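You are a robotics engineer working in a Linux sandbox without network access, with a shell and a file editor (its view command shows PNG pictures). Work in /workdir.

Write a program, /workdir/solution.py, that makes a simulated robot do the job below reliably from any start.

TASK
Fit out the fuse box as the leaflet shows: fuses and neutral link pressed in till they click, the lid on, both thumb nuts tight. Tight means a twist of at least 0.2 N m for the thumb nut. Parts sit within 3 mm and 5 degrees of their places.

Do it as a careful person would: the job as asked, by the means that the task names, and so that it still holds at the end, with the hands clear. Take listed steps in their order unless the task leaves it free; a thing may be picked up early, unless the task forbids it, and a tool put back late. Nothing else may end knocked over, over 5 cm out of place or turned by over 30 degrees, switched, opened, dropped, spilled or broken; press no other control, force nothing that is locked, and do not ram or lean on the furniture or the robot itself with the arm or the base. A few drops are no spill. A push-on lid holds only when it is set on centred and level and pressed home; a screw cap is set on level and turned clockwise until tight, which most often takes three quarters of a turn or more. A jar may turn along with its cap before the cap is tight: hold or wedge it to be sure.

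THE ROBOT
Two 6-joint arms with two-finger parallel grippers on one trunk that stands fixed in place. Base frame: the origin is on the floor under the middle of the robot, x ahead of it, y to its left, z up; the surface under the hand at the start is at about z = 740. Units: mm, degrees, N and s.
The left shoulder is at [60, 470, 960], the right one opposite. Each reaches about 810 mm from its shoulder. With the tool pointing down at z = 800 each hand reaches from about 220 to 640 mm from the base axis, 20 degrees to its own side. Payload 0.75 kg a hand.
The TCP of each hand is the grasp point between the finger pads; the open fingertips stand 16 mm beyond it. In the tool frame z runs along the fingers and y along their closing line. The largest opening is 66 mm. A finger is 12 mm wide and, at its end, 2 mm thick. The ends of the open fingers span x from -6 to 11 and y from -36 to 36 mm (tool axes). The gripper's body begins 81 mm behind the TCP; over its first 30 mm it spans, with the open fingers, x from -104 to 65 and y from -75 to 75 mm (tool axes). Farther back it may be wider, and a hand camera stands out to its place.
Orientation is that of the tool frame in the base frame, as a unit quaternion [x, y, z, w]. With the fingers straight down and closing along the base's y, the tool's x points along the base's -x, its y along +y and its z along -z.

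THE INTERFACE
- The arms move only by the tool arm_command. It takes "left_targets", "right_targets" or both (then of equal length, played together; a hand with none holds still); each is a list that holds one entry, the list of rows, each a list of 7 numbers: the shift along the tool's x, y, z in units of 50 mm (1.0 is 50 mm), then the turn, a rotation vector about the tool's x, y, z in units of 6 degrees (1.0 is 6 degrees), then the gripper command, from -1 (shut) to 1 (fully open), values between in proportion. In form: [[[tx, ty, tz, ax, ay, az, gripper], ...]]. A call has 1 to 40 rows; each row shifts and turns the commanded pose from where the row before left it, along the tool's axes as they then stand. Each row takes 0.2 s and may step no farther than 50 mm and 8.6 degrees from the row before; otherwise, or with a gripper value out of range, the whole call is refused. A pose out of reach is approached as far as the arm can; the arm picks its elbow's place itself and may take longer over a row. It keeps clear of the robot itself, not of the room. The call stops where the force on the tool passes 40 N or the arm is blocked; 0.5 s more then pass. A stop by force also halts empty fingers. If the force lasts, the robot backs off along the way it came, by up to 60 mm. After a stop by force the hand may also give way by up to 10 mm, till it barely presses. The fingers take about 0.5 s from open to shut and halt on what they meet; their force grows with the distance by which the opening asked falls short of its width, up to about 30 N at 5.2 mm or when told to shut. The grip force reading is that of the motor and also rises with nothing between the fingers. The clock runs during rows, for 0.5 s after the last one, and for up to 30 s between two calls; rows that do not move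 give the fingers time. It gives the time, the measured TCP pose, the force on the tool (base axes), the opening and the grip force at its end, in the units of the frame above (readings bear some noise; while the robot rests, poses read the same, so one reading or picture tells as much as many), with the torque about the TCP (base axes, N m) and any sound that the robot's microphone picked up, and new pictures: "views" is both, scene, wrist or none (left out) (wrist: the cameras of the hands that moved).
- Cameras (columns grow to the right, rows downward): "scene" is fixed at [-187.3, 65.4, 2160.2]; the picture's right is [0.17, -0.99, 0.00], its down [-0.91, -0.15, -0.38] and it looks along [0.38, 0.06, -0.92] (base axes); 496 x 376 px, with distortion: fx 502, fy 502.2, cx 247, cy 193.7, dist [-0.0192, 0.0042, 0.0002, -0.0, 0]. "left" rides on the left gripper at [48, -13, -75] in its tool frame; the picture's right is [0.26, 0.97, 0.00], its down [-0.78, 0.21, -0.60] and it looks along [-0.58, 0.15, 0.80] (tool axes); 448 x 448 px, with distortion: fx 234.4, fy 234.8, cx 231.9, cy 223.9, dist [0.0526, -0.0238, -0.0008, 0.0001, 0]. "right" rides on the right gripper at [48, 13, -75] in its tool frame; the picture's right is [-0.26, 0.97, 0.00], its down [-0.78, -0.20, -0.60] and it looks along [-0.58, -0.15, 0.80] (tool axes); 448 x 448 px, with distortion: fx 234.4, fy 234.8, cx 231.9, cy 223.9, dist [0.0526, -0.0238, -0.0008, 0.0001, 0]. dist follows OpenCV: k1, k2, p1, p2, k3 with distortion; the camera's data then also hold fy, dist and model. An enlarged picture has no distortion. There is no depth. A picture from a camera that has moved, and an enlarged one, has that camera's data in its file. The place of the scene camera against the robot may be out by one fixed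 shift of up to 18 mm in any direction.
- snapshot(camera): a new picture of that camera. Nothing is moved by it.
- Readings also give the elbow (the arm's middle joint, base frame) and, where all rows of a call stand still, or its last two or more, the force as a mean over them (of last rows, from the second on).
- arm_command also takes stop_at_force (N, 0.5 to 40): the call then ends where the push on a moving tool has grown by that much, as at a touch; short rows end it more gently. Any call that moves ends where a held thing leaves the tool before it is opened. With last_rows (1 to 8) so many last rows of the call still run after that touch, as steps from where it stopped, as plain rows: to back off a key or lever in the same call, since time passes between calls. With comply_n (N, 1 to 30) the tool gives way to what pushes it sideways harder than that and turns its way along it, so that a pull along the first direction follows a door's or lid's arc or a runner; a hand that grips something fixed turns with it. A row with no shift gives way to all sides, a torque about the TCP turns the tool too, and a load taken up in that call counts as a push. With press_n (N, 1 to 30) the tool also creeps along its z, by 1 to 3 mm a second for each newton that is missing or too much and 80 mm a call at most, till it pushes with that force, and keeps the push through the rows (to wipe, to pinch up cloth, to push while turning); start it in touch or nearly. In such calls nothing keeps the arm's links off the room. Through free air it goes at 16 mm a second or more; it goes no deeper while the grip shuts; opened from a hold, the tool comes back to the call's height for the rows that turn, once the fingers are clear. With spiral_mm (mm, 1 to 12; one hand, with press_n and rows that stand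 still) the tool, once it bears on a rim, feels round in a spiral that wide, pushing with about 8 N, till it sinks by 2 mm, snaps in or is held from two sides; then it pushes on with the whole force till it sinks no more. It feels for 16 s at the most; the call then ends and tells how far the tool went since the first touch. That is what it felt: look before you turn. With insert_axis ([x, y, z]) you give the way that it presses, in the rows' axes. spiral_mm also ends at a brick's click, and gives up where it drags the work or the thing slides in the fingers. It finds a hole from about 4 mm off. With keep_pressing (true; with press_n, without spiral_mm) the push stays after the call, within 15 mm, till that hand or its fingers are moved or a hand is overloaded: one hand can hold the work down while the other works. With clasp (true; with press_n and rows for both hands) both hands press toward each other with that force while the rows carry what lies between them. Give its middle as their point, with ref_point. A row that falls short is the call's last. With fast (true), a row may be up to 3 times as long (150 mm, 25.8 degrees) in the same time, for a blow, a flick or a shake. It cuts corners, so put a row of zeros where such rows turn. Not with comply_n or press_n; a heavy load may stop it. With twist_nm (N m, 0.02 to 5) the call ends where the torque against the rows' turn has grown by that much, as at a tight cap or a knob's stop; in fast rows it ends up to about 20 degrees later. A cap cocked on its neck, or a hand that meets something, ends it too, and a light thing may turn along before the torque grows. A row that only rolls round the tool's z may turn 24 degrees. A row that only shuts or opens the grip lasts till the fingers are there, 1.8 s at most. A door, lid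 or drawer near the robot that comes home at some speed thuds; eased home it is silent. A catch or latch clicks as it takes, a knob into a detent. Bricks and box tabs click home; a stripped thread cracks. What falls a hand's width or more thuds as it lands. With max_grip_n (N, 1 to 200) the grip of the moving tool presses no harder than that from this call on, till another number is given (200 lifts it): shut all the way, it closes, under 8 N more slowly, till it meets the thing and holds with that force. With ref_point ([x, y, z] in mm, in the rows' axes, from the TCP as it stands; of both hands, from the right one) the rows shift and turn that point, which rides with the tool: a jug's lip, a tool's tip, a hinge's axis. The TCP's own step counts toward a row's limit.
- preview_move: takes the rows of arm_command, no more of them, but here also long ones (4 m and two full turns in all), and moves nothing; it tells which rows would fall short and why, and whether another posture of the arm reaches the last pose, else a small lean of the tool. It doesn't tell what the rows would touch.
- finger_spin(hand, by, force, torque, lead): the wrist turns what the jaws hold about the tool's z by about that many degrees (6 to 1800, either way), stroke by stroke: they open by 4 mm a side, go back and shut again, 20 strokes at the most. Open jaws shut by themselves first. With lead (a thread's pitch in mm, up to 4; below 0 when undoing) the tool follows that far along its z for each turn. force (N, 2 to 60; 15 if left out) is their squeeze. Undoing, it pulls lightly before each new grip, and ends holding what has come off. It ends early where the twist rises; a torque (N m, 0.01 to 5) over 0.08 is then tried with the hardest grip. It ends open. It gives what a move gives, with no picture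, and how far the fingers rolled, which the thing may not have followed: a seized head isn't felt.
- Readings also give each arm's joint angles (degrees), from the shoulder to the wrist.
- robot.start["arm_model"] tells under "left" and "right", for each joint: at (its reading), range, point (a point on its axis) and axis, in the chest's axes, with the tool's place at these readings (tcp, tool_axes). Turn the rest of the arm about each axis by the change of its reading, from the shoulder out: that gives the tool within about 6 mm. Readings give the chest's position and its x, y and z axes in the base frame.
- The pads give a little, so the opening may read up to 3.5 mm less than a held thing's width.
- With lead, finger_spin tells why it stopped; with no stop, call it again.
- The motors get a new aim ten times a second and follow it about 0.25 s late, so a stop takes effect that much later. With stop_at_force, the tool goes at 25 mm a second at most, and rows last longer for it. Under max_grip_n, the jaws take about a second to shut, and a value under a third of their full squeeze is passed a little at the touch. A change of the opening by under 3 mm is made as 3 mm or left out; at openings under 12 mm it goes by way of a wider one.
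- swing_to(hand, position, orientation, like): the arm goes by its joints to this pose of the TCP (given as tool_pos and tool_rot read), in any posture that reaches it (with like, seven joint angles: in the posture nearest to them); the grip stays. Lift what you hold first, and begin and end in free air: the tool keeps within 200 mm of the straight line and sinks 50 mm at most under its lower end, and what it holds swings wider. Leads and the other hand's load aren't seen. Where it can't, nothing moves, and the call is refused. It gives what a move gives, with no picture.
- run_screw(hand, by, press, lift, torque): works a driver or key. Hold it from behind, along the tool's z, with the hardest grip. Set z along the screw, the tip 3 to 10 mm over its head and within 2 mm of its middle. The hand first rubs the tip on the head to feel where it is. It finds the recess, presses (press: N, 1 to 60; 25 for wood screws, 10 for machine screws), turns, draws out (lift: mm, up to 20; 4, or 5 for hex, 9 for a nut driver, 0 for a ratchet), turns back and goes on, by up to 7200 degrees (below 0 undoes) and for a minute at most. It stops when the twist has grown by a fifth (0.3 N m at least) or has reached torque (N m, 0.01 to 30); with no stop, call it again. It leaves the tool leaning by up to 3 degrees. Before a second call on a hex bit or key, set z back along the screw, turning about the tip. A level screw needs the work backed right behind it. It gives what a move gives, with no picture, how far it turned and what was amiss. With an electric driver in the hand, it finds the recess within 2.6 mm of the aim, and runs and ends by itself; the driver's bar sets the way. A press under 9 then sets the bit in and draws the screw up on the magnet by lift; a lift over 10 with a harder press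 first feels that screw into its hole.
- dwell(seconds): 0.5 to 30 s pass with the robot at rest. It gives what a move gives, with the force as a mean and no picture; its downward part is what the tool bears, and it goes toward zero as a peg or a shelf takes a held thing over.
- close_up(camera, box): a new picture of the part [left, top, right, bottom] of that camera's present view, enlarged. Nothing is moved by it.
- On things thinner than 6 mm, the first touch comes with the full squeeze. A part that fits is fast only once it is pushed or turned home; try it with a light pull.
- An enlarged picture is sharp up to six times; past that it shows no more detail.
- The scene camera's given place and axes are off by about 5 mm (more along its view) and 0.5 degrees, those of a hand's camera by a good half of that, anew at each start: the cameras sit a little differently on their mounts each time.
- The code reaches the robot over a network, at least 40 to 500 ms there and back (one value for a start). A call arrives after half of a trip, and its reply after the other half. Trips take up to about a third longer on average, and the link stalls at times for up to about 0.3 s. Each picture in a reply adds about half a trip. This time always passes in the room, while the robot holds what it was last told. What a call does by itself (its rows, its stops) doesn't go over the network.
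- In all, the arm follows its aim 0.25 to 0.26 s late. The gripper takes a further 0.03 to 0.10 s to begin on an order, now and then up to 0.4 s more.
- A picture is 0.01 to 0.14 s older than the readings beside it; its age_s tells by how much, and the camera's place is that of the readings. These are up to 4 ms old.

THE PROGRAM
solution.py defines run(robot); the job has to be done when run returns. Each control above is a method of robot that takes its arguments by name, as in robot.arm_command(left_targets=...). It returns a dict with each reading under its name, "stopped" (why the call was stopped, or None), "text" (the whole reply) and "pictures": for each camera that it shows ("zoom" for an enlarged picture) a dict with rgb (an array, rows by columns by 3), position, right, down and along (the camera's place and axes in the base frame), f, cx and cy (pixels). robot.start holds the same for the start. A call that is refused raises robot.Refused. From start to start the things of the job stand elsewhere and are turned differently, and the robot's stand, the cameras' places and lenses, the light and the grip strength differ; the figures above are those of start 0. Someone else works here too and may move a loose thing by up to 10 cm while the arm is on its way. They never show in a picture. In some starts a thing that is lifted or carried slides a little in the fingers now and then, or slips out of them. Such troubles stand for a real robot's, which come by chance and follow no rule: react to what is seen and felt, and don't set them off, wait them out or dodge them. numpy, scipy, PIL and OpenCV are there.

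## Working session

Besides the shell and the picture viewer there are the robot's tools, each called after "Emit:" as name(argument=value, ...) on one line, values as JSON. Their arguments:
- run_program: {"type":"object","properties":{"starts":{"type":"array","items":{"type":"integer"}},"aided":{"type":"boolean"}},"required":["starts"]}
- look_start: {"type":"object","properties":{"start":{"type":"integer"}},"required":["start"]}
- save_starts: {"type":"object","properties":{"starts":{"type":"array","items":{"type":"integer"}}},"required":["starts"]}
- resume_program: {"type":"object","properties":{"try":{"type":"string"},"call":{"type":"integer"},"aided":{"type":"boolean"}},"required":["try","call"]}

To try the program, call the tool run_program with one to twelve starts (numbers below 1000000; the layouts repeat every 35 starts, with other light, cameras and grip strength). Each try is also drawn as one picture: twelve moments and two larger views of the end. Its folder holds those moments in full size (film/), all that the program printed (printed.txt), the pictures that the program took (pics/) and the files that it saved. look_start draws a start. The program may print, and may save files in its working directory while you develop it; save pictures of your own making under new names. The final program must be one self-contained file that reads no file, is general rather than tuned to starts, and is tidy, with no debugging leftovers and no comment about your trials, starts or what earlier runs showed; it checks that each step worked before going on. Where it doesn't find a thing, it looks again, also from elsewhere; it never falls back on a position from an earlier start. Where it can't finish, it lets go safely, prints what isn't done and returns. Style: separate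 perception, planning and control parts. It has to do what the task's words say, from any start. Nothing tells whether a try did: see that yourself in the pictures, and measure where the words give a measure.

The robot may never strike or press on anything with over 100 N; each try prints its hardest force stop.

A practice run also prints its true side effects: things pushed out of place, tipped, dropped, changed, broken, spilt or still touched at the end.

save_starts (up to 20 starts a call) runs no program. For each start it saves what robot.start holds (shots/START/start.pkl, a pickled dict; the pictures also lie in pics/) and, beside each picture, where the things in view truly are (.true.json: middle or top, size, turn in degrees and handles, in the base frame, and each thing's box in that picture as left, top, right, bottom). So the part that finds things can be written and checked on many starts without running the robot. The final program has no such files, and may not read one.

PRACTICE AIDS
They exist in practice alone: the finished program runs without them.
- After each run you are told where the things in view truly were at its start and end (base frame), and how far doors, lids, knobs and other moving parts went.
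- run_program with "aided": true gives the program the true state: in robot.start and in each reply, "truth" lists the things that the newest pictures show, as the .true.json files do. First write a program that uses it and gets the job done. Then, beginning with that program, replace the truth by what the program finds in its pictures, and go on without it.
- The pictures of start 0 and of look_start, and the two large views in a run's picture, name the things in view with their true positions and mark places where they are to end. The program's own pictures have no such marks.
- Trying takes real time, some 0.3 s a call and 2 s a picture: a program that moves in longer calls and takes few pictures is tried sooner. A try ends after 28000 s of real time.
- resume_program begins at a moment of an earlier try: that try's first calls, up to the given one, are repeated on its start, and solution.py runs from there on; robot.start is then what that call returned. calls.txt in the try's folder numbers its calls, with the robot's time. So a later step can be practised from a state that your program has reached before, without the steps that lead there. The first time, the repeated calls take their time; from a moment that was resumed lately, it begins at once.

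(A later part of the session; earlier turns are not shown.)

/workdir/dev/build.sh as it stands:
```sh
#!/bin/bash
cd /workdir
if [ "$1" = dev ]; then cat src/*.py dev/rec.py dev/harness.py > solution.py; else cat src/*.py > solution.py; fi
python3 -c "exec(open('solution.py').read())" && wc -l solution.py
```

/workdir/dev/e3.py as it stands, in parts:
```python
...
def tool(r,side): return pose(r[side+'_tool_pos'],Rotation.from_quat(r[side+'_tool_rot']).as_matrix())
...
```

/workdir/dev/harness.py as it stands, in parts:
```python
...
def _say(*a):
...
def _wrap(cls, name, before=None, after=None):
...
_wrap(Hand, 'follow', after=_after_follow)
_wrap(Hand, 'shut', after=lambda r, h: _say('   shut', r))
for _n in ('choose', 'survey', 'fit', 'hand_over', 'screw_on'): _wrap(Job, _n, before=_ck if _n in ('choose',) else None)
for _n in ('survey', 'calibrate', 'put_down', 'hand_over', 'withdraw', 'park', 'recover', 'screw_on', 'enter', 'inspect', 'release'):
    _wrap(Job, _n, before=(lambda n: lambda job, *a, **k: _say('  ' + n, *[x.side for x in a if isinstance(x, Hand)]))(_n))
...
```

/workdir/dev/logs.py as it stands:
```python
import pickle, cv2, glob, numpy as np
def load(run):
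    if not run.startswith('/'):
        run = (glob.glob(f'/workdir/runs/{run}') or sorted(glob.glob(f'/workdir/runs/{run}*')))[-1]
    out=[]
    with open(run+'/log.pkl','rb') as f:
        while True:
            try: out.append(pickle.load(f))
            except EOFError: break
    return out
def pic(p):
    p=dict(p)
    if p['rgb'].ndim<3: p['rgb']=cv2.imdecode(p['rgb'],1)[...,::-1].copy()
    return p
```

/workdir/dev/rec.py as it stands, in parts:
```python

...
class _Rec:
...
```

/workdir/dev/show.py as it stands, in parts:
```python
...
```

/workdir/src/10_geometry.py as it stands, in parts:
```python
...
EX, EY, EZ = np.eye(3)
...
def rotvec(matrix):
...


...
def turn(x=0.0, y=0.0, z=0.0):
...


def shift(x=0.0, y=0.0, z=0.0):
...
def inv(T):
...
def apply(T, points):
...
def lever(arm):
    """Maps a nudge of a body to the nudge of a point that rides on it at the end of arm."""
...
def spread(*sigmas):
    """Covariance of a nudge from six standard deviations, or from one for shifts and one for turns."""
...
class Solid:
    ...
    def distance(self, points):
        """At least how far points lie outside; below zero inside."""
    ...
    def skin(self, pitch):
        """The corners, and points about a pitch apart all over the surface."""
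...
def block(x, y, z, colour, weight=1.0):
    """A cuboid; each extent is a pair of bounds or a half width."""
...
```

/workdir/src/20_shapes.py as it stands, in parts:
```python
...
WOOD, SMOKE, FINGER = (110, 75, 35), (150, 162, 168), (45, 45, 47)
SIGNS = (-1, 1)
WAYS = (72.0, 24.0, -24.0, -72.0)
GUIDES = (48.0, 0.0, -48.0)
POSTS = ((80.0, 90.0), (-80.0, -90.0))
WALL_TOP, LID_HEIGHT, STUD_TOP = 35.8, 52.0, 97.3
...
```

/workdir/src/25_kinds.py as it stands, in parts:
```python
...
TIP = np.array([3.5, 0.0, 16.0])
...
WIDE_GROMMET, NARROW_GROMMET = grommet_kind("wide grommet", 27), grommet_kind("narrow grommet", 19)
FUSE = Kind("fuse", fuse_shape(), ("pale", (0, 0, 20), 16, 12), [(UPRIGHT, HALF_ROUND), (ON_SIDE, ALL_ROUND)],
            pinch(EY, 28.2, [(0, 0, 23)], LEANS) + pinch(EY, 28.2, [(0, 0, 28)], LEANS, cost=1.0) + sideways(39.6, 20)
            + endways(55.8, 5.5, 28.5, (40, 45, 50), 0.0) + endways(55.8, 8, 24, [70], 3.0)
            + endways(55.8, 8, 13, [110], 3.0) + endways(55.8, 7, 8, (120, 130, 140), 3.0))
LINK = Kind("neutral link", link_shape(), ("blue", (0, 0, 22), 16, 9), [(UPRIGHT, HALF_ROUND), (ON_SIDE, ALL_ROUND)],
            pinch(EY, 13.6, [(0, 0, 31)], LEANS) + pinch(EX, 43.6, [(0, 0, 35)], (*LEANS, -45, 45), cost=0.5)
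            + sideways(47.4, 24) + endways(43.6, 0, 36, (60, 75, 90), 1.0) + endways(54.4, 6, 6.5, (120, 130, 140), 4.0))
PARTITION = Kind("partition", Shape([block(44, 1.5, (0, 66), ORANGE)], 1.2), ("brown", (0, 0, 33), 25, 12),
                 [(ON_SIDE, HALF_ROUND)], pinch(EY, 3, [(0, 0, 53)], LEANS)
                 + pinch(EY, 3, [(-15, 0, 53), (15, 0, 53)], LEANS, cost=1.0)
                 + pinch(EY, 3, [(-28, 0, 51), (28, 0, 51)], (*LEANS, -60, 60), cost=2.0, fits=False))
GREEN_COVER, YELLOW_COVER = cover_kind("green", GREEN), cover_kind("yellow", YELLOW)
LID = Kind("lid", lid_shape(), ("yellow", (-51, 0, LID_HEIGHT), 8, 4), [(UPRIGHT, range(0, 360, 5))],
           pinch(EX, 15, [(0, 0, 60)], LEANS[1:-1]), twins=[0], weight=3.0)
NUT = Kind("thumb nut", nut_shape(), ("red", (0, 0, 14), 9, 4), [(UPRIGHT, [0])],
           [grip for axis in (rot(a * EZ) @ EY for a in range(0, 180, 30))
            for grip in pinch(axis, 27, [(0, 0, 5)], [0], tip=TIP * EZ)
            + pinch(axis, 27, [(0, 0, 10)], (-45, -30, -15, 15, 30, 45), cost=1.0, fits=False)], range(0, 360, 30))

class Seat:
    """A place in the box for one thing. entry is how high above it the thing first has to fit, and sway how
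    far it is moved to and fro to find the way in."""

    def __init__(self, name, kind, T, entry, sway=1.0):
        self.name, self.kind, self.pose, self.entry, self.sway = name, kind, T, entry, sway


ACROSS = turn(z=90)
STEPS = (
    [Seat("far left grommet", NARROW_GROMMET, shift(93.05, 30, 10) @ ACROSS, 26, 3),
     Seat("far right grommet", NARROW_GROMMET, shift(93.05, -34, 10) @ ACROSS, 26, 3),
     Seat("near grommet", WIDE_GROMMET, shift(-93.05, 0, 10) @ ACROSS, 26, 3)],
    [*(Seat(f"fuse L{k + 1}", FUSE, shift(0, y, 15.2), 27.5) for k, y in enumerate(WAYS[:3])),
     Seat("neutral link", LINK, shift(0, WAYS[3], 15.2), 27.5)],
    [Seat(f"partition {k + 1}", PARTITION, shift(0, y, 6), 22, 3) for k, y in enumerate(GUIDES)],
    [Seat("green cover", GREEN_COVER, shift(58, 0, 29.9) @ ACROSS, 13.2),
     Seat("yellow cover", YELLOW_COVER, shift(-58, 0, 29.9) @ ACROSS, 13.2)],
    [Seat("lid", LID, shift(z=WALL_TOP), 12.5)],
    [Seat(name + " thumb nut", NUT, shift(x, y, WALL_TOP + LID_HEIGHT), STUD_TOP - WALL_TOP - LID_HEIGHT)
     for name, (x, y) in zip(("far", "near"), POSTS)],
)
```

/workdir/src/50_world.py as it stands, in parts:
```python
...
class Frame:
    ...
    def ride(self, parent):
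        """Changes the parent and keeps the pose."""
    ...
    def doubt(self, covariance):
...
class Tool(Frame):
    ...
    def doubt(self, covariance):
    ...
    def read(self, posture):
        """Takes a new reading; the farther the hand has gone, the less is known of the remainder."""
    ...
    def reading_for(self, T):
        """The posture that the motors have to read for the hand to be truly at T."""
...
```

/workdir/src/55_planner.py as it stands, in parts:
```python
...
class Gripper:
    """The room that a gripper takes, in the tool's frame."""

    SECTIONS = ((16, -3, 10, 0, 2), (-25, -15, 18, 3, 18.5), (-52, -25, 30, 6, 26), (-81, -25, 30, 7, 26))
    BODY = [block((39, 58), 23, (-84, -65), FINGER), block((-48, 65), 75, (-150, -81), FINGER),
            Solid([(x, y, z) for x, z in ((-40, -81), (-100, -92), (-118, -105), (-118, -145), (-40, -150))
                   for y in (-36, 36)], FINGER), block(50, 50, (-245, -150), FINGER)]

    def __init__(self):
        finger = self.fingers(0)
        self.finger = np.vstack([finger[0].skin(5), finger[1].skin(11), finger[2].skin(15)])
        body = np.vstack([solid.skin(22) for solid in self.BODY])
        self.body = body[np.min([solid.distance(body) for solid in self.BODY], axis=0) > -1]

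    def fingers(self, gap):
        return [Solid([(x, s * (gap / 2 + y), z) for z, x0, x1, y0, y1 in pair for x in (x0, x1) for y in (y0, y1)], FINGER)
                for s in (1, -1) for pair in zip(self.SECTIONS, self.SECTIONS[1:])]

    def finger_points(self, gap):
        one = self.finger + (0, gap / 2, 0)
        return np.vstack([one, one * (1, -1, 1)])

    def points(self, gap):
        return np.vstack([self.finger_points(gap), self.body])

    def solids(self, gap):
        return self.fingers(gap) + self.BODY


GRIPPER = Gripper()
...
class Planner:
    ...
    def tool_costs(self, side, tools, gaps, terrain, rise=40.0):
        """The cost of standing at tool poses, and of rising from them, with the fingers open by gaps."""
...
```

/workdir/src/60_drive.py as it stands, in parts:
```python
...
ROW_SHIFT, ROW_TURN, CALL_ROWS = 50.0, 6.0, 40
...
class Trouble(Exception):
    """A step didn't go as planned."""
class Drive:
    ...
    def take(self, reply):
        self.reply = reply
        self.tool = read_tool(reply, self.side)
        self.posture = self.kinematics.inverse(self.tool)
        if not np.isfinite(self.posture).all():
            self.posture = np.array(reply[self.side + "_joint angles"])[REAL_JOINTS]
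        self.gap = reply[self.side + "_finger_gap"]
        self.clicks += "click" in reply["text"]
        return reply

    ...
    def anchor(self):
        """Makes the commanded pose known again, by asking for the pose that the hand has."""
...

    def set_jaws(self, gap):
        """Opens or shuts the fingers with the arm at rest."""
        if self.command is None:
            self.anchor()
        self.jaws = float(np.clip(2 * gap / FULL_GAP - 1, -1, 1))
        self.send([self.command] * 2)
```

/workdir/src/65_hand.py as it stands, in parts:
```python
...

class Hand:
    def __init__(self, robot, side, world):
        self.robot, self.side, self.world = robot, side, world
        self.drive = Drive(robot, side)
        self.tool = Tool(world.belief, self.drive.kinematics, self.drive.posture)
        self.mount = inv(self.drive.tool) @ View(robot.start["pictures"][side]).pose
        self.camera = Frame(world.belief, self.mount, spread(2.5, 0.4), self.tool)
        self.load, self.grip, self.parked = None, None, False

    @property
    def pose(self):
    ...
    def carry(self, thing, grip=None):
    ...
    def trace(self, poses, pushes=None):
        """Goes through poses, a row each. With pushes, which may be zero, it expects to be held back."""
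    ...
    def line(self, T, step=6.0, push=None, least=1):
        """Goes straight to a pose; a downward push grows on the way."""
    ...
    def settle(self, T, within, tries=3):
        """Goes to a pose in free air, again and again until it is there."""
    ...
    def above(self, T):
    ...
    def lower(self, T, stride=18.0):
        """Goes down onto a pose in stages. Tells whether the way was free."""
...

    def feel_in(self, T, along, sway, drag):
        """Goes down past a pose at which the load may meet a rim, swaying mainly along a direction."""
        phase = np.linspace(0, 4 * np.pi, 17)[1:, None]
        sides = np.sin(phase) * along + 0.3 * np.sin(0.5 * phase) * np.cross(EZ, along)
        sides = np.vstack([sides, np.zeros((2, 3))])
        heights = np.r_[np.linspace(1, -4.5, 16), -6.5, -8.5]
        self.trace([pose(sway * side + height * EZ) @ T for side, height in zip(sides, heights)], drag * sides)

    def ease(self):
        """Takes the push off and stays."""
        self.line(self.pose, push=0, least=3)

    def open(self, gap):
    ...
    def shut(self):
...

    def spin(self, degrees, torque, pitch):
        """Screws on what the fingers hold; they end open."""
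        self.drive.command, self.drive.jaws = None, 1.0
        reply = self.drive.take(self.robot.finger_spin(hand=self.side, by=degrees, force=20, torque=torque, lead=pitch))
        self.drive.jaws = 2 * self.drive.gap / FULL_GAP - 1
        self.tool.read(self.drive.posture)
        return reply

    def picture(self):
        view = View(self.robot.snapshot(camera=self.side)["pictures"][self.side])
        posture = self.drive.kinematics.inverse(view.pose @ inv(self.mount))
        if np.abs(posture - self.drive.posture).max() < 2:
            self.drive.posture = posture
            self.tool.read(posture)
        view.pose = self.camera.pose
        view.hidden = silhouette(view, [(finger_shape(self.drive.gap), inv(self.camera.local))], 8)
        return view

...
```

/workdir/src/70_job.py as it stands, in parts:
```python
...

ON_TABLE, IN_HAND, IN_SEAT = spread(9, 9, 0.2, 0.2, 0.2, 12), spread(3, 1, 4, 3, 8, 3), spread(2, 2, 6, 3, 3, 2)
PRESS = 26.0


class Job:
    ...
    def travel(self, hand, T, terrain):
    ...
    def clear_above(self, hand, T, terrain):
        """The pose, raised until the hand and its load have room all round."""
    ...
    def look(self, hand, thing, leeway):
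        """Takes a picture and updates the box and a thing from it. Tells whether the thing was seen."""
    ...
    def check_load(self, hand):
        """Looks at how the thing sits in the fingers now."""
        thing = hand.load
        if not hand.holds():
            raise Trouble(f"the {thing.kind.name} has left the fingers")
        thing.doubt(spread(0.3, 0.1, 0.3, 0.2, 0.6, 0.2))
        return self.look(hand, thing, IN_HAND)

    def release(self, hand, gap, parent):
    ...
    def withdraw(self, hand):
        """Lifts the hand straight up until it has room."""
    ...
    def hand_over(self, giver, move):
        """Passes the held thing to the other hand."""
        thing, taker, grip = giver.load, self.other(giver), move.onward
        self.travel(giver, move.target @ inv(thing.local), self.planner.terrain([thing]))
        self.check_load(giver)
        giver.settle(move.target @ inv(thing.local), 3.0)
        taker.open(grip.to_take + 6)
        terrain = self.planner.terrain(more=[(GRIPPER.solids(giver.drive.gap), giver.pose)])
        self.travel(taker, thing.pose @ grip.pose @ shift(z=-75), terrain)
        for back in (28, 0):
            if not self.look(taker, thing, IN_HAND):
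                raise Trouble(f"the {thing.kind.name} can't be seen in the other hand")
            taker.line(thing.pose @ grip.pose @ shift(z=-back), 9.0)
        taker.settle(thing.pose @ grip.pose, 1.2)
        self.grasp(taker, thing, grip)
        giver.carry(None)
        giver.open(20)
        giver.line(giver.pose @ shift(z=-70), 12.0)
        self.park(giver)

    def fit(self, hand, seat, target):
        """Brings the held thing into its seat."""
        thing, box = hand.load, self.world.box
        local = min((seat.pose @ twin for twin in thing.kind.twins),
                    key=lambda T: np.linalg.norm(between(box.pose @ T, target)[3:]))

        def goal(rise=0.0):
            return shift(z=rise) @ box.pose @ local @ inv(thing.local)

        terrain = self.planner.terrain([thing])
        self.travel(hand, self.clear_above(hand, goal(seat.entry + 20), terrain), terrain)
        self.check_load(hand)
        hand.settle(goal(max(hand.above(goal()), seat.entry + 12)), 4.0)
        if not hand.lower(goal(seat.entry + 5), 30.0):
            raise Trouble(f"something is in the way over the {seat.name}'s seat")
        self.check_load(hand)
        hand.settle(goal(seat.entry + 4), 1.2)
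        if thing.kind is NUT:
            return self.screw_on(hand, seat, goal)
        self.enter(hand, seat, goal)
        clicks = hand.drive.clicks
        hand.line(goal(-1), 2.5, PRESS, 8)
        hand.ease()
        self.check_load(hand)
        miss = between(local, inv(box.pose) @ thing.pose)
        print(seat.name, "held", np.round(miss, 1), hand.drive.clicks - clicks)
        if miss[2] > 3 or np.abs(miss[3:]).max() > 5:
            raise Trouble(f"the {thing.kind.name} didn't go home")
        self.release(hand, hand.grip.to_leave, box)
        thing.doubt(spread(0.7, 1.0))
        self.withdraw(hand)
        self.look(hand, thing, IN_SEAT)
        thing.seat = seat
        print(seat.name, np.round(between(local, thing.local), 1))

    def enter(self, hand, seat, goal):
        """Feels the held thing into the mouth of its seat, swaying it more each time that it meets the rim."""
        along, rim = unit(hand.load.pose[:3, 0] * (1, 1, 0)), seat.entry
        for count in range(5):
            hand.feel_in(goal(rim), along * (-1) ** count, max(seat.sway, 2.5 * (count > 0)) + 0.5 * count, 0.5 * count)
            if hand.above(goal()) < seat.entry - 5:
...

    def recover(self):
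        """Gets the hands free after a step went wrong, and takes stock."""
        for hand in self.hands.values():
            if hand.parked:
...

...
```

```bash
cd /workdir/dev; cat > t14.py <<'E'
from core import *
L=load('013_start8'); kinds={k.name:k for k in globals().values() if isinstance(k,Kind)}
kw=[kw for n,name,kw,r in L if n==73 and name=='note:match'][-1]
T,g=kw['tools']['right']; T=shift(1.5,0.6,770.6-T[2,3])@T; print(T)
pts=GRIPPER.points(g); W=apply(T,pts)
for k,P in kw['things']:
    d=np.min([s.distance(apply(inv(P),W)) for s in kinds[k].shape.solids],axis=0); i=d.argmin()
    if d[i]<40: print(k,P[:3,3],d[i],pts[i],W[i])
print('lowest',W[W[:,2].argmin()], 'trunk',[ (np.max([W[:,0]-178,W[:,2]-845],axis=0)).min()])
E
python3 t14.py; ls ../runs/013_start8/film; grep -n "^7[2-7] " ../runs/013_start8/calls.txt | cut -c1-100; RAW=1 python3 show.py 013_start8 73,109 1.3
```

```text
[[ -0.    -1.    -0.   270.99]
 [ -0.97  -0.     0.25  89.16]
 [ -0.25   0.    -0.97 770.6 ]
 [  0.     0.     0.     1.  ]]
fuse box [420.92 147.74 739.92] 21.83341285100147 [  6.4  -32.35 -28.6 ] [303.44  75.7  796.52]
lid [422.22 146.08 777.93] 16.654986038487976 [ 30.   -38.85 -81.  ] [310.1   39.53 841.16]
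thumb nut [269.4   89.15 767.69] -0.5063465475793922 [-2.93 14.4  -5.21] [256.61  90.66 776.43]
fuse [226.53 -13.11 754.43] 22.590148771266577 [ 18.    29.94 -25.  ] [241.13  65.37 790.29]
lowest [285.78  83.57 752.53] trunk [np.float64(18.233842358069666)]
00_0s.png
01_14s.png
02_47s.png
03_73s.png
04_100s.png
05_124s.png
06_149s.png
07_175s.png
08_211s.png
09_269s.png
10_324s.png
11_410s.png
72:72 191.4 s arm_command
73:73 191.8 s snapshot
74:74 194.8 s arm_command
75:75 196.9 s arm_command
76:76 198.3 s arm_command
77:77 200.2 s arm_command
```

View /workdir/tmp/a.png

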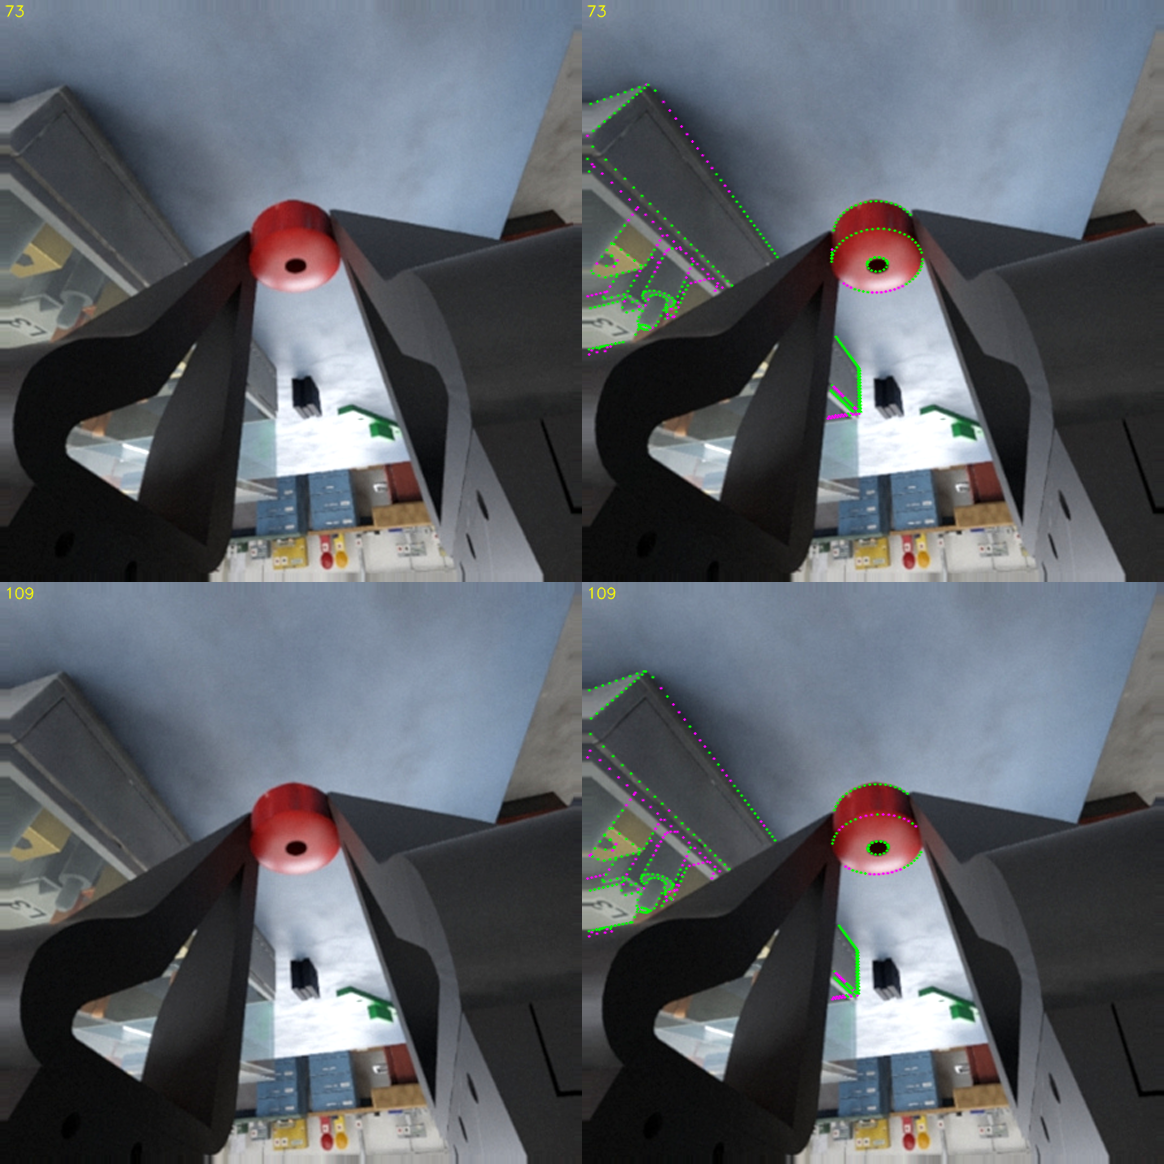

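```bash
cd /workdir/dev; python3 - <<'E'
from logs import *
L=load('013_start8')
for n,name,kw,r in L:
    if n in(72,74,75,76,77,108,110,111,112,113) and 'text' in r:
        print(n,r['right_tool_pos'],r['right_force'],r['right_torque'])
E
```

```text
72 [267.0, 96.6, 793.4] [-1.6, -3.8, -0.3] [0.01, 0.02, 0.0]
74 [265.9, 95.6, 770.5] [2.8, 9.3, -1.8] [-0.14, 0.06, 0.0]
75 [267.1, 97.2, 770.4] [-4.5, -9.2, 3.9] [0.16, -0.42, -0.22]
76 [267.3, 98.1, 770.6] [0.3, 3.9, 4.5] [-0.09, -0.54, -0.33]
77 [267.7, 97.8, 789.6] [3.5, 8.0, -2.3] [0.16, -0.03, -0.04]
108 [265.1, 96.2, 794.0] [-2.0, -3.0, -2.3] [0.13, -0.08, -0.04]
110 [265.1, 94.0, 770.5] [-3.4, -5.5, -0.5] [0.17, -0.06, -0.03]
111 [267.4, 98.5, 771.0] [-1.3, -2.9, 4.3] [0.15, -0.68, -0.35]
112 [267.3, 98.4, 771.0] [-1.4, -2.7, 5.0] [0.15, -0.59, -0.27]
113 [267.3, 97.8, 789.4] [4.3, 9.8, -2.4] [-0.14, 0.09, 0.01]
```

```bash
cd /workdir; python3 - <<'E'
def edit(p, *pairs):
    s=open(p).read()
    for a,b in pairs:
        assert s.count(a)==1,(p,a,s.count(a))
        s=s.replace(a,b)
    open(p,'w').write(s)
def between(p,a,b):
    s=open(p).read(); i=s.index(a); return s[i:s.index(b,i)]

p='src/25_kinds.py'
s=open(p).read(); i=s.index('class Seat:')
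s=s[:i]+'''class Seat:
    """A place in the box for one thing. entry is how high above it the thing first has to fit. half is half
    the length of what goes in, where that fits closely from end to end."""

    DIP = 8.0

    def __init__(self, name, kind, T, entry, half=0.0, clicks=False):
        self.name, self.kind, self.pose, self.entry, self.half, self.clicks = name, kind, T, entry, half, clicks

    def way_in(self, end, sway):
        """Poses, from the seat's, that lead the thing into the mouth. A close fit goes in by the corner at one
        end, which is then drawn up against its side of the mouth. A loose one sways on its way down."""
        if not self.half:
            phases, heights = np.linspace(0, 4 * np.pi, 17), np.linspace(5, -9, 17)
            return [shift(end * sway * np.sin(phase), 0.5 * sway * np.sin(phase / 2), self.entry + height)
                    for phase, height in zip(phases, heights)][::1 if sway else 4]
        slant, beyond = np.degrees(np.arcsin(self.DIP / 2 / self.half)), 2 + 0.5 * sway
        keys = ((0, -3, 5, 1), (4, -3, 1.5 - self.DIP, 1), (8, beyond, 1 - self.DIP, 1), (10, beyond, 1 - self.DIP, 1),
                (14, beyond, -3 - self.DIP, 0.5), (18, 0, -7 - self.DIP, 0))
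        rows, *columns = np.transpose(keys)
        return [shift(end * (self.half + x), 0, self.entry + z) @ turn(y=end * slant * share) @ shift(-end * self.half)
                for x, z, share in np.transpose([np.interp(np.arange(19), rows, column) for column in columns])]


ACROSS = turn(z=90)
STEPS = (
    [Seat("far left grommet", NARROW_GROMMET, shift(93.05, 30, 10) @ ACROSS, 26, half=14),
     Seat("far right grommet", NARROW_GROMMET, shift(93.05, -34, 10) @ ACROSS, 26, half=14),
     Seat("near grommet", WIDE_GROMMET, shift(-93.05, 0, 10) @ ACROSS, 26, half=22)],
    [*(Seat(f"fuse L{k + 1}", FUSE, shift(0, y, 15.2), 18.5, clicks=True) for k, y in enumerate(WAYS[:3])),
     Seat("neutral link", LINK, shift(0, WAYS[3], 15.2), 18.5, clicks=True)],
    [Seat(f"partition {k + 1}", PARTITION, shift(0, y, 6), 22, half=44) for k, y in enumerate(GUIDES)],
    [Seat("green cover", GREEN_COVER, shift(58, 0, 29.9) @ ACROSS, 13.2),
     Seat("yellow cover", YELLOW_COVER, shift(-58, 0, 29.9) @ ACROSS, 13.2)],
    [Seat("lid", LID, shift(z=WALL_TOP), 12.5)],
    [Seat(name + " thumb nut", NUT, shift(x, y, WALL_TOP + LID_HEIGHT), STUD_TOP - WALL_TOP - LID_HEIGHT)
     for name, (x, y) in zip(("far", "near"), POSTS)],
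)
'''
s=s.replace('''shift(0, y, 15.2), 18.5, clicks''','''shift(0, y, 15.2), 27.5, clicks''').replace('''WAYS[3], 15.2), 18.5, clicks''','''WAYS[3], 15.2), 27.5, clicks''')
open(p,'w').write(s)

edit('src/55_planner.py',
('''    BODY = [block((39, 58), 23, (-84, -65), FINGER), block((-48, 65), 75, (-150, -81), FINGER),
''','''    BODY = [block((39, 58), 23, (-84, -65), FINGER), block((-48, 65), 75, (-150, -81), FINGER),
            block((-25, 30), 75, (-84, -71), FINGER),
'''),
('''        body = np.vstack([solid.skin(22) for solid in self.BODY])
''','''        body = np.vstack([solid.skin(22 if solid.points[:, 2].min() < -100 else 13) for solid in self.BODY])
'''))

edit('src/60_drive.py',
('''        self.clicks += "click" in reply["text"]
''','''        self.torque = reply[self.side + "_torque"] @ self.tool[:3, 2]
        self.clicks += any(sound in reply["text"] for sound in ("snap", "click"))
'''),
('''    def set_jaws(self, gap):''','''    def roll(self, degrees, pace, **options):
        """Turns the last joint alone, by at most pace degrees a row. Tells whether it went all the way."""
        if self.command is None:
            self.anchor()
        count, last = int(abs(degrees) / pace) + 1, self.command @ turn(z=degrees)
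        rows, self.command = [[0, 0, 0, 0, 0, degrees / count / ROW_TURN, self.jaws]] * count, None
        if not self.take(self.robot.arm_command(**{self.side + "_targets": [rows]}, **options))["stopped"]:
            self.command = last
        return self.command is not None

    def set_jaws(self, gap):'''))

p='src/65_hand.py'
edit(p,(between(p,'    def feel_in(','    def ease('),''),
(between(p,'    def spin(','    def picture('),'''    def roll(self, degrees, pace=23.0, **options):
        whole = self.drive.roll(degrees, pace, **options)
        self.tool.read(self.drive.posture)
        return whole

    def roll_room(self):
        """How far the hand can still roll clockwise."""
        return ROLL_LIMIT - self.drive.kinematics.sense * self.drive.posture[5]

'''),
('''class Hand:
''','''ROLL_LIMIT = 160.0


class Hand:
'''))

p='src/70_job.py'
edit(p,
('''ON_TABLE, IN_HAND, IN_SEAT = spread(9, 9, 0.2, 0.2, 0.2, 12), spread(3, 1, 4, 3, 8, 3), spread(2, 2, 6, 3, 3, 2)
PRESS = 26.0
''','''ON_TABLE, IN_HAND, IN_SEAT = spread(9, 9, 0.2, 0.2, 0.2, 12), spread(3, 1, 4, 3, 11, 3), spread(2, 2, 6, 3, 3, 2)
PRESSES = (24.0, 30.0, 34.0)
TIGHT = 0.4
'''),
('''        thing.doubt(spread(0.3, 0.1, 0.3, 0.2, 0.6, 0.2))
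        return self.look(hand, thing, IN_HAND)
''','''        pivot = lever(thing.local[:3, 3] - TIP + 6 * EZ)
        thing.doubt(pivot @ spread(0.3, 0.1, 0.3, 0.2, 0.6, 0.2) @ pivot.T)
        return self.look(hand, thing, pivot @ IN_HAND @ pivot.T)
'''),
('''            if not self.look(taker, thing, IN_HAND):''','''            if not self.look(taker, thing, IN_HAND):'''),
(between(p,'    def fit(self','    def recover('),'''    def fit(self, hand, seat, target):
        """Brings the held thing into its seat."""
        thing, box = hand.load, self.world.box
        local = min((seat.pose @ twin for twin in thing.kind.twins),
                    key=lambda T: np.linalg.norm(between(box.pose @ T, target)[3:]))

        def goal(offset=np.eye(4)):
            """The tool's pose for the thing to be at an offset from its seat, by what is known now."""
            return box.pose @ local @ offset @ inv(thing.local)

        def miss():
            return inv(box.pose @ local) @ thing.pose

        if thing.kind is NUT:
            local = local @ turn(z=2 * ROLL_LIMIT - hand.roll_room(goal()))
            self.screw_on(hand, seat, goal)
        else:
            clicks = hand.drive.clicks
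            self.enter(hand, seat, goal, miss)
            self.press(hand, seat, goal, miss, clicks)
        self.release(hand, hand.grip.to_leave, box)
        thing.doubt(spread(0.7, 1.0))
        self.withdraw(hand)
        self.look(hand, thing, IN_SEAT)
        thing.seat = seat
        print(seat.name, np.round(between(np.eye(4), miss()), 1))

    def hover(self, hand, goal, offset):
        """Brings the held thing to an offset from its seat, just above the mouth, looking twice on the way."""
        terrain = self.planner.terrain([hand.load])
        self.travel(hand, self.clear_above(hand, shift(z=15) @ goal(offset), terrain), terrain)
        self.check_load(hand)
        hand.settle(shift(z=max(hand.above(goal(offset)), 8)) @ goal(offset), 4.0)
        if not hand.lower(shift(z=1) @ goal(offset), 30.0):
            raise Trouble(f"something is in the way of the {hand.load.kind.name}")
        self.check_load(hand)
        hand.settle(goal(offset), 1.2)

    def enter(self, hand, seat, goal, miss):
        """Leads the held thing into the mouth of its seat, more boldly each time that it meets the rim."""
        thing = hand.load
        terrain, gaps = self.planner.terrain([thing]), np.zeros(5) + hand.drive.gap
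        costs = {end: self.planner.tool_costs(hand.side, np.array([goal(T) for T in seat.way_in(end, 0)[::4]]),
                                              gaps, terrain, 0).sum() for end in SIGNS}
        ends = sorted(SIGNS, key=costs.get)
        for attempt in range(5):
            way = seat.way_in(ends[attempt % 2 if costs[ends[1]] < costs[ends[0]] + 25 else 0], 0.9 * attempt)
            self.hover(hand, goal, way[0])
            hand.trace([goal(T) for T in way[1:]], np.zeros((len(way) - 1, 3)))
            seen = self.check_load(hand)
            length = seat.half or thing.shape.high[0]
            if seen and apply(miss(), [(-length, 0, 0), (length, 0, 0)])[:, 2].max() < seat.entry - 3.5:
                return
            hand.line(shift(z=seat.entry + 12 - miss()[2, 3]) @ hand.pose, push=0)
        raise Trouble(f"the {thing.kind.name} didn't enter")

    def press(self, hand, seat, goal, miss, clicks):
        """Slides the held thing down its seat and presses it home, harder if need be."""
        name = hand.load.kind.name
        for _ in range(2):
            if hand.above(goal()) > 4 or np.linalg.norm(between(hand.pose, goal())[:2]) > 1.2:
                hand.line(goal(shift(z=min(3, hand.above(goal())))), 3.0, 0)
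        hand.line(goal(shift(z=-1)), 2.0, 4.0, 3)
        for force in PRESSES:
            hand.line(shift(z=-1) @ hand.pose, push=force, least=6)
            hand.ease()
            self.check_load(hand)
            error = between(np.eye(4), miss())
            print(seat.name, "held", force, np.round(error, 1), hand.drive.clicks - clicks)
            if hand.drive.clicks > clicks or (not seat.clicks and error[2] < 3 and np.abs(error[3:]).max() < 4):
                return
            hand.line(goal(shift(z=error[2] - 1)), push=4.0, least=3)
        raise Trouble(f"the {name} didn't go home")

    def screw_on(self, hand, seat, goal):
        """Sets the held nut on its stud and turns it down, stroke by stroke, until it is tight."""
        nut, box = hand.load, self.world.box
        start = goal()
        for attempt in range(4):
            self.hover(hand, goal, shift(z=seat.entry + 4))
            hand.line(goal(shift(z=seat.entry - 4)), 2.0, 2.0)
            hand.roll(hand.roll_room(), twist_nm=TIGHT / 2)
            low = hand.pose
            hand.line(low, push=-9.0, least=4)
            if hand.above(low) < 3.5:
                break
            hand.line(shift(z=12) @ hand.pose, push=0)
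        else:
            raise Trouble("the thumb nut didn't catch on its thread")
        hand.line(low, push=0, least=3)
        grip = hand.grip.pose
        for stroke in range(30):
            self.release(hand, hand.grip.to_take, box)
            hand.roll(hand.roll_room() - 2 * ROLL_LIMIT)
            T = box.pose @ seat.pose @ shift(z=1.5) @ grip
            hand.settle(T @ turn(z=rotvec(T[:3, :3].T @ hand.pose[:3, :3])[2]), 1.5, 2)
            hand.shut()
            nut.ride(hand.tool)
            hand.carry(nut)
            if not hand.roll(hand.roll_room(), twist_nm=TIGHT / 2):
                for _ in range(12):
                    hand.roll(2.0, 1.0)
                return

'''))
edit('src/65_hand.py',('''    def roll_room(self):
        """How far the hand can still roll clockwise."""
        return ROLL_LIMIT - self.drive.kinematics.sense * self.drive.posture[5]
''','''    def roll_room(self, T=None):
        """How far the hand can roll clockwise from a pose, or from where it is."""
        posture = self.drive.posture if T is None else self.tool.reading_for(T)
        return ROLL_LIMIT - self.drive.kinematics.sense * posture[5]
'''))
edit('src/70_job.py',("        start = goal()\n",""))
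edit('dev/harness.py',("_wrap(Hand, 'shut',","""_wrap(Hand, 'roll', after=lambda r, h, deg, *a, **k: _say(f'    roll {deg:.0f}', r, 'at', h.pose[:3, 3], f'q6 {h.drive.posture[5]:.1f} T {h.drive.torque:.2f} gap {h.drive.gap}', h.drive.reply[h.side + '_force'], h.drive.reply['stopped'], h.drive.reply.get('heard'), [(t['centre'], t['yaw']) for t in h.drive.reply.get('truth', []) if 'nut' in t['name'] and t['centre'][2] > 800]))
_wrap(Hand, 'shut',"""),("'enter', 'inspect'","'enter', 'press', 'hover', 'inspect'"))
E
grep -n "snap" runs/013_start1/calls.txt | head -3; cd dev; python3 - <<'E'
from logs import *
L=load('013_start1')
print([ (n,r.get('heard')) for n,name,kw,r in L if 'heard' in r], [r['text'] for n,name,kw,r in L if n==80 and 'text' in r][0][-200:])
print([r['text'] for n,name,kw,r in L if name=='swing_to'][0][-300:])
E
```

```text
5:5 13.1 s snapshot
15:15 40.0 s snapshot
18:18 52.7 s snapshot
[(80, 'snap'), (138, 'snap'), (201, 'snap')] 7, 1263.9]
left joints allow a turn about the tool's z of: [200.0, -140.0]
chest position: [-0.3, -0.2, 959.9]
chest axes: [[1.0, 0.0, 0.0004], [0.0, 1.0, 0.0002], [-0.0004, -0.0002, 1.0]]
heard: snap
ce: [1.3, -0.2, 1.2]
right_torque: [-0.03, 0.11, 0.02]
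right_finger_gap: 66.0
right_gripper_force: 0.1
right_joint angles: [49.5, 1.3, 0.0, 81.3, -0.1, 98.1, 49.3]
right_elbow: [103.0, -420.0, 1259.0]
chest position: [-0.0, -0.0, 959.9]
chest axes: [[1.0, 0.0, 0.0], [0.0, 1.0, 0.0], [0.0, 0.0, 1.0]]
```

```bash
cd /workdir; sed -i 's/self.clicks += any(sound in reply\["text"\] for sound in ("snap", "click"))/self.clicks += any(sound in str(reply.get("heard")) for sound in ("snap", "click"))/' src/60_drive.py; echo '{"only": {"0": ["grommet"], "1": ["link"], "2": ["partition","cover"], "5": ["grommet"], "8": ["lid","nut"]}}' > dev/cfg.json; dev/build.sh dev
```

```text
2166 solution.py
```

Emit:
resume_program(try="013_start8", call=78, aided=true)

```text
start 8: the program ran to its end; ended at 409 s after 96 calls; force stops 0; side effects: none; picture: runs/014_start8/film.png
truly, at the start (base frame, mm): wide grommet middle [325.0, -53.0, 753.0], turned -84.0 degrees; narrow grommet middle [314.0, 299.0, 753.0], turned -89.0 degrees; narrow grommet middle [367.0, -53.0, 753.0], turned -112.0 degrees; partition middle [513.0, -42.0, 779.0], turned -90.0 degrees; partition middle [513.0, -87.0, 779.0], turned -90.0 degrees; partition middle [513.0, -129.0, 779.0], turned -90.0 degrees; terminal cover middle [416.0, -119.0, 752.0], turned -88.0 degrees; terminal cover middle [252.0, 451.0, 752.0], turned -64.0 degrees; box lid middle [473.0, 448.0, 778.0], turned -95.0 degrees; blade fuse middle [249.0, 3.0, 754.0], turned -139.0 degrees; blade fuse middle [319.0, -231.0, 754.0], turned 57.0 degrees; blade fuse middle [254.0, -94.0, 754.0], turned 71.0 degrees; neutral link middle [618.0, -210.0, 751.0], turned -79.0 degrees; thumb nut middle [579.0, -279.0, 750.0], turned 91.0 degrees; thumb nut middle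 [448.0, -277.0, 750.0], turned -80.0 degrees
truly, at the end (base frame, mm): wide grommet middle [325.0, -53.0, 753.0], turned -84.0 degrees; narrow grommet middle [314.0, 299.0, 753.0], turned -89.0 degrees; narrow grommet middle [367.0, -53.0, 753.0], turned -112.0 degrees; partition middle [513.0, -42.0, 779.0], turned -90.0 degrees; partition middle [513.0, -87.0, 779.0], turned -90.0 degrees; partition middle [513.0, -129.0, 779.0], turned -90.0 degrees; terminal cover middle [416.0, -119.0, 752.0], turned -88.0 degrees; terminal cover middle [252.0, 451.0, 752.0], turned -64.0 degrees; box lid middle [423.0, 150.0, 814.0], turned -91.0 degrees; blade fuse middle [249.0, 3.0, 754.0], turned -139.0 degrees; blade fuse middle [319.0, -231.0, 754.0], turned 57.0 degrees; blade fuse middle [254.0, -94.0, 754.0], turned 71.0 degrees; neutral link middle [618.0, -210.0, 751.0], turned -79.0 degrees; thumb nut middle [503.0, 240.0, 845.0], turned 11.0 degrees; thumb nut middle [343.0, 60.0, 845.0], turned 141.0 degrees; leaflet middle [756.0, 67.0, 873.0], turned -90.0 degrees
far thumb nut [  0.2   0.3   5.6  -1.5   0.2 123.1]
near thumb nut [   0.4    0.2    6.4   -1.5   -0.3 -123.2]
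calls 174 real 323 s cpu 11 s
```

```bash
cd /workdir; grep -A48 "FIT left far" runs/014_start8/dev.txt | cut -c1-260
```

```text
  89    37s FIT left far thumb nut lean 0 q [26.8 36.3 77.   2.  67.2 28.3] offsets [ 0.9 -0.4  0.6 -1.8 -0.7 -1.2]
  89    37s   screw_on left
  89    37s   hover left
  90    45s     l rows 25 at [500.5 237.7 875. ] miss [-1.3  0.3 -0.4  0.1  0.  -0.2] F [ 1.1  0.2 -0.1] gap 25.3  
  91    47s       see  fuse box#2         sup 0.35 n 900 d [-1.6 -1.   0.   0.   0.1 -0. ]
  91    47s       see  thumb nut#7        sup 0.81 n 104 d [-0.2 -0.2 -0.3 -0.8 -2.1  0.1]
  92    52s     l rows  3 at [502.7 236.5 861.8] miss [ 0.1 -0.7 -0.   0.1  0.1 -0.1] F [-1.  -0.5 -0.6] gap 25.3  
  93    54s       see  fuse box#2         sup 0.36 n 900 d [-0.5 -0.2 -0.2 -0.  -0.   0. ]
  93    54s       see  thumb nut#7        sup 0.80 n 106 d [-0.  -0.  -0.1 -0.2 -0.5  0.1]
  94    57s     l rows  1 at [502.5 237.6 861.8] miss [-0.1  0.4  0.9 -0.  -0.1  0.1] F [-2.2  0.7 -1. ] gap 25.3  
  95    61s     l rows  5 at [501.5 236.7 855. ] miss [-1.1 -0.4  2.1  0.  -0.2 -0.2] F [-1.3  0.3  4.6] gap 25.3 push [-0. -0. -2.] 
  96    68s     roll 320 True at [502.2 238.5 854.7] q6 -159.3 T -0.02 gap 24.7 [-3.5, 2.1, 0.9] None None [([503.0, 240.0, 847.0], -68.0)]
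  97    72s     l rows  4 at [504.2 237.2 856.6] miss [ 2.1 -1.2  1.9 -0.3 -0.4 -0.1] F [ 6.5 -3.9 -2.8] gap 24.7 push [0. 0. 9.] 
  98    75s     l rows  3 at [502.4 238.5 853.4] miss [ 0.3  0.  -1.3 -0.1  0.   0.3] F [ 4.7 -2.2  0. ] gap 24.3 push [0. 0. 0.] 
  98    75s   release left
 100    81s     roll -319 True at [501.4 237.5 853.6] q6 159.5 T -0.02 gap 41.1 [2.7, -1.1, -0.1] None None [([503.0, 240.0, 846.0], -70.0)]
 101    82s     l rows  1 at [501.3 236.6 848. ] miss [-0.7 -0.4 -2.   0.1  0.   0.1] F [ 2.4 -1.2 -1.2] gap 41.1  
 102    84s    shut 22.4
 103    90s     roll 320 False at [502.2 239.3 847.3] q6 -95.2 T 0.04 gap 22.3 [-2.7, 1.0, -0.1] stopped in row 12 (left hand): the torque grew by the amount asked; the commanded pose is now the measured one None [([503.0, 240.0, 845.0], 35.0)]
 105    96s     roll 2 True at [502.1 239.3 847.4] q6 -96.5 T -0.11 gap 22.3 [2.8, -2.3, -0.7] None None [([503.0, 240.0, 845.0], 34.0)]
 106   100s     roll 2 True at [502.1 239.3 847.4] q6 -98.7 T -0.10 gap 22.3 [4.0, -3.3, 0.6] None None [([503.0, 240.0, 845.0], 31.0)]
 107   103s     roll 2 True at [502.1 239.3 847.4] q6 -100.5 T -0.07 gap 22.3 [3.9, -2.6, 0.4] None None [([503.0, 240.0, 845.0], 29.0)]
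 108   107s     roll 2 True at [502.2 239.3 847.4] q6 -102.5 T -0.13 gap 22.3 [4.5, -2.9, -0.8] None None [([503.0, 240.0, 845.0], 27.0)]
 109   110s     roll 2 True at [502.2 239.3 847.4] q6 -104.4 T -0.12 gap 22.3 [4.7, -2.3, 0.0] None None [([503.0, 240.0, 845.0], 25.0)]
 110   114s     roll 2 True at [502.3 239.2 847.4] q6 -106.5 T -0.14 gap 22.3 [3.7, -2.8, -0.4] None None [([503.0, 240.0, 845.0], 23.0)]
 111   117s     roll 2 True at [502.3 239.2 847.4] q6 -108.3 T -0.12 gap 22.3 [2.3, -1.4, 0.3] None None [([503.0, 240.0, 845.0], 21.0)]
 112   121s     roll 2 True at [502.3 239.2 847.3] q6 -110.3 T -0.11 gap 22.3 [2.9, -2.3, 0.2] None None [([503.0, 240.0, 845.0], 19.0)]
 113   124s     roll 2 True at [502.4 239.2 847.3] q6 -112.0 T -0.21 gap 22.3 [3.1, -2.2, 0.0] None None [([503.0, 240.0, 845.0], 18.0)]
 114   127s     roll 2 True at [502.4 239.1 847.4] q6 -114.1 T -0.20 gap 22.3 [3.7, -1.9, 0.2] None None [([503.0, 240.0, 845.0], 15.0)]
 115   132s     roll 2 True at [502.4 239.1 847.4] q6 -116.5 T -0.19 gap 22.3 [3.3, -1.9, 0.1] None None [([503.0, 240.0, 845.0], 13.0)]
 116   136s     roll 2 True at [502.4 239.1 847.4] q6 -118.3 T -0.21 gap 22.3 [3.8, -2.4, 0.8] None None [([503.0, 240.0, 845.0], 11.0)]
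 116   136s   release left
 117   138s   withdraw left
 118   140s     l rows  5 at [503.2 239.  881.8] miss [ 0.8 -0.3 -0.7  0.   0.1 -0.1] F [ 3.  -1.  -1.3] gap 34.3  
 119   141s       see  fuse box#2         sup 0.42 n 525 d [ 0.9 -0.7  0.3 -0.1 -0.1 -0. ]
 119   141s       see  thumb nut#7        sup 0.81 n 122 d [ 0.7 -3.2  0.   0.9 -2.   0.1]
 120   144s TAKE right thumb nut#8 [ 441.5 -280.2  750. ] width 27 lean -15 q [  20.4   35.1  100.2   18.3   47.2 -109.5]
 120   144s   park left
 121   150s     l rows 23 at [ 220.9  757.5 1100.7] miss [ 0.5 -2.2  0.6  0.1  0.1  0.1] F [ 0.1 -0.2 -1.4] gap 34.3  
 122   155s     r rows 26 at [ 447.1 -292.7  846.7] miss [-1.8  0.6  2.2  0.4  0.   0.1] F [-4.1 -0.9 -0.8] gap 40.6  
 123   157s       see  fuse box#2         sup 0.49 n 423 d [ 0.2  0.1  1.2  0.  -0.  -0.1]
 123   157s       see  thumb nut#8        sup 0.77 n 125 d [ 0.3 -0.4 -1.8  0.1  0.1 -0.1]
 124   159s     r rows  6 at [ 443.4 -281.3  786.3] miss [ 1.6  0.3  1.   0.2 -0.2 -0.2] F [ 4.5  1.  -1.9] gap 40.6  
 125   160s       see  fuse box#2         sup 0.42 n 317 d [-0.  -0.1 -1.9  0.  -0.1  0. ]
 125   161s       see  thumb nut#8        sup 0.74 n 125 d [ 0.1  1.6 -1.   0.   0.  -0.1]
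 126   163s     r rows  1 at [ 441.8 -280.4  786.5] miss [ 0.1  0.8  1.1  0.3  0.1 -0.1] F [ 1.3  0.9 -0.5] gap 40.6  
 127   165s     r rows  5 at [ 441.  -281.   766.1] miss [-0.6  0.2 -0.1  0.1  0.2 -0.2] F [-4.6 -2.1  0.4] gap 40.6  
 128   167s    shut 24.0
 128   167s   withdraw right
```

```bash
cd /workdir; cat > dev/s_nut.py <<'E'
def cmd(rows, **k):
    r = robot.arm_command(left_targets=[rows], **k)
    _say('q6', r['left_joint angles'][6], 'T', r['left_torque'], 'F', r['left_force'], 'pos', r['left_tool_pos'], 'gap', r['left_finger_gap'], r['left_gripper_force'], r.get('heard'), r['stopped'],
         [(t['centre'][2], t['yaw']) for t in r.get('truth', []) if 'nut' in t['name'] and t['centre'][2] > 800])
    return r
for stroke in range(3):
    cmd([[0,0,0,0,0,0,0.2]]*2)
    cmd([[0,0,0,0,0,-3.75,0.2]]*12)
    cmd([[0,0,0,0,0,0,-1]]*2)
    for k in range(9):
        cmd([[0,0,0,0,0,1,-1]]*5 + [[0,0,0,0,0,0,-1]]*2)
E
echo '{"script":"/workdir/dev/s_nut.py","ck":"/workdir/runs/013_start8/ck_78_201.5.pkl"}' > dev/cfg.json; grep -E "^(38|39|116|117) " runs/014_start8/calls.txt; tail -2 runs/014_start8/calls.txt
```

```text
38 109.0 s snapshot
39 112.2 s arm_command
116 283.0 s arm_command
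117 284.4 s arm_command
173 408.4 s arm_command
174 408.7 s snapshot
```

Emit:
resume_program(try="014_start8", call=116, aided=true)

```text
start 8: the program ran to its end; ended at 362 s after 36 calls; force stops 0; side effects: fb lid is still touched; fb nut1 is still touched; picture: runs/015_start8/film.png
truly, at the start (base frame, mm): wide grommet middle [325.0, -53.0, 753.0], turned -84.0 degrees; narrow grommet middle [314.0, 299.0, 753.0], turned -89.0 degrees; narrow grommet middle [367.0, -53.0, 753.0], turned -112.0 degrees; partition middle [513.0, -42.0, 779.0], turned -90.0 degrees; partition middle [513.0, -87.0, 779.0], turned -90.0 degrees; partition middle [513.0, -129.0, 779.0], turned -90.0 degrees; terminal cover middle [416.0, -119.0, 752.0], turned -88.0 degrees; terminal cover middle [252.0, 451.0, 752.0], turned -64.0 degrees; box lid middle [473.0, 448.0, 778.0], turned -95.0 degrees; blade fuse middle [249.0, 3.0, 754.0], turned -139.0 degrees; blade fuse middle [319.0, -231.0, 754.0], turned 57.0 degrees; blade fuse middle [254.0, -94.0, 754.0], turned 71.0 degrees; neutral link middle [618.0, -210.0, 751.0], turned -79.0 degrees; thumb nut middle [579.0, -279.0, 750.0], turned 91.0 degrees; thumb nut middle [448.0, -277.0, 750.0], turned -80.0 degrees
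truly, at the end (base frame, mm): wide grommet middle [325.0, -53.0, 753.0], turned -84.0 degrees; narrow grommet middle [314.0, 299.0, 753.0], turned -89.0 degrees; narrow grommet middle [367.0, -53.0, 753.0], turned -112.0 degrees; partition middle [513.0, -42.0, 779.0], turned -90.0 degrees; partition middle [513.0, -87.0, 779.0], turned -90.0 degrees; partition middle [513.0, -129.0, 779.0], turned -90.0 degrees; terminal cover middle [416.0, -119.0, 752.0], turned -88.0 degrees; box lid middle [423.0, 150.0, 814.0], turned -91.0 degrees; blade fuse middle [249.0, 3.0, 754.0], turned -139.0 degrees; blade fuse middle [319.0, -231.0, 754.0], turned 57.0 degrees; blade fuse middle [254.0, -94.0, 754.0], turned 71.0 degrees; neutral link middle [618.0, -210.0, 751.0], turned -79.0 degrees; thumb nut middle [448.0, -277.0, 750.0], turned -80.0 degrees; leaflet middle [756.0, 67.0, 873.0], turned -90.0 degrees
calls 114 real 149 s cpu 1 s
```

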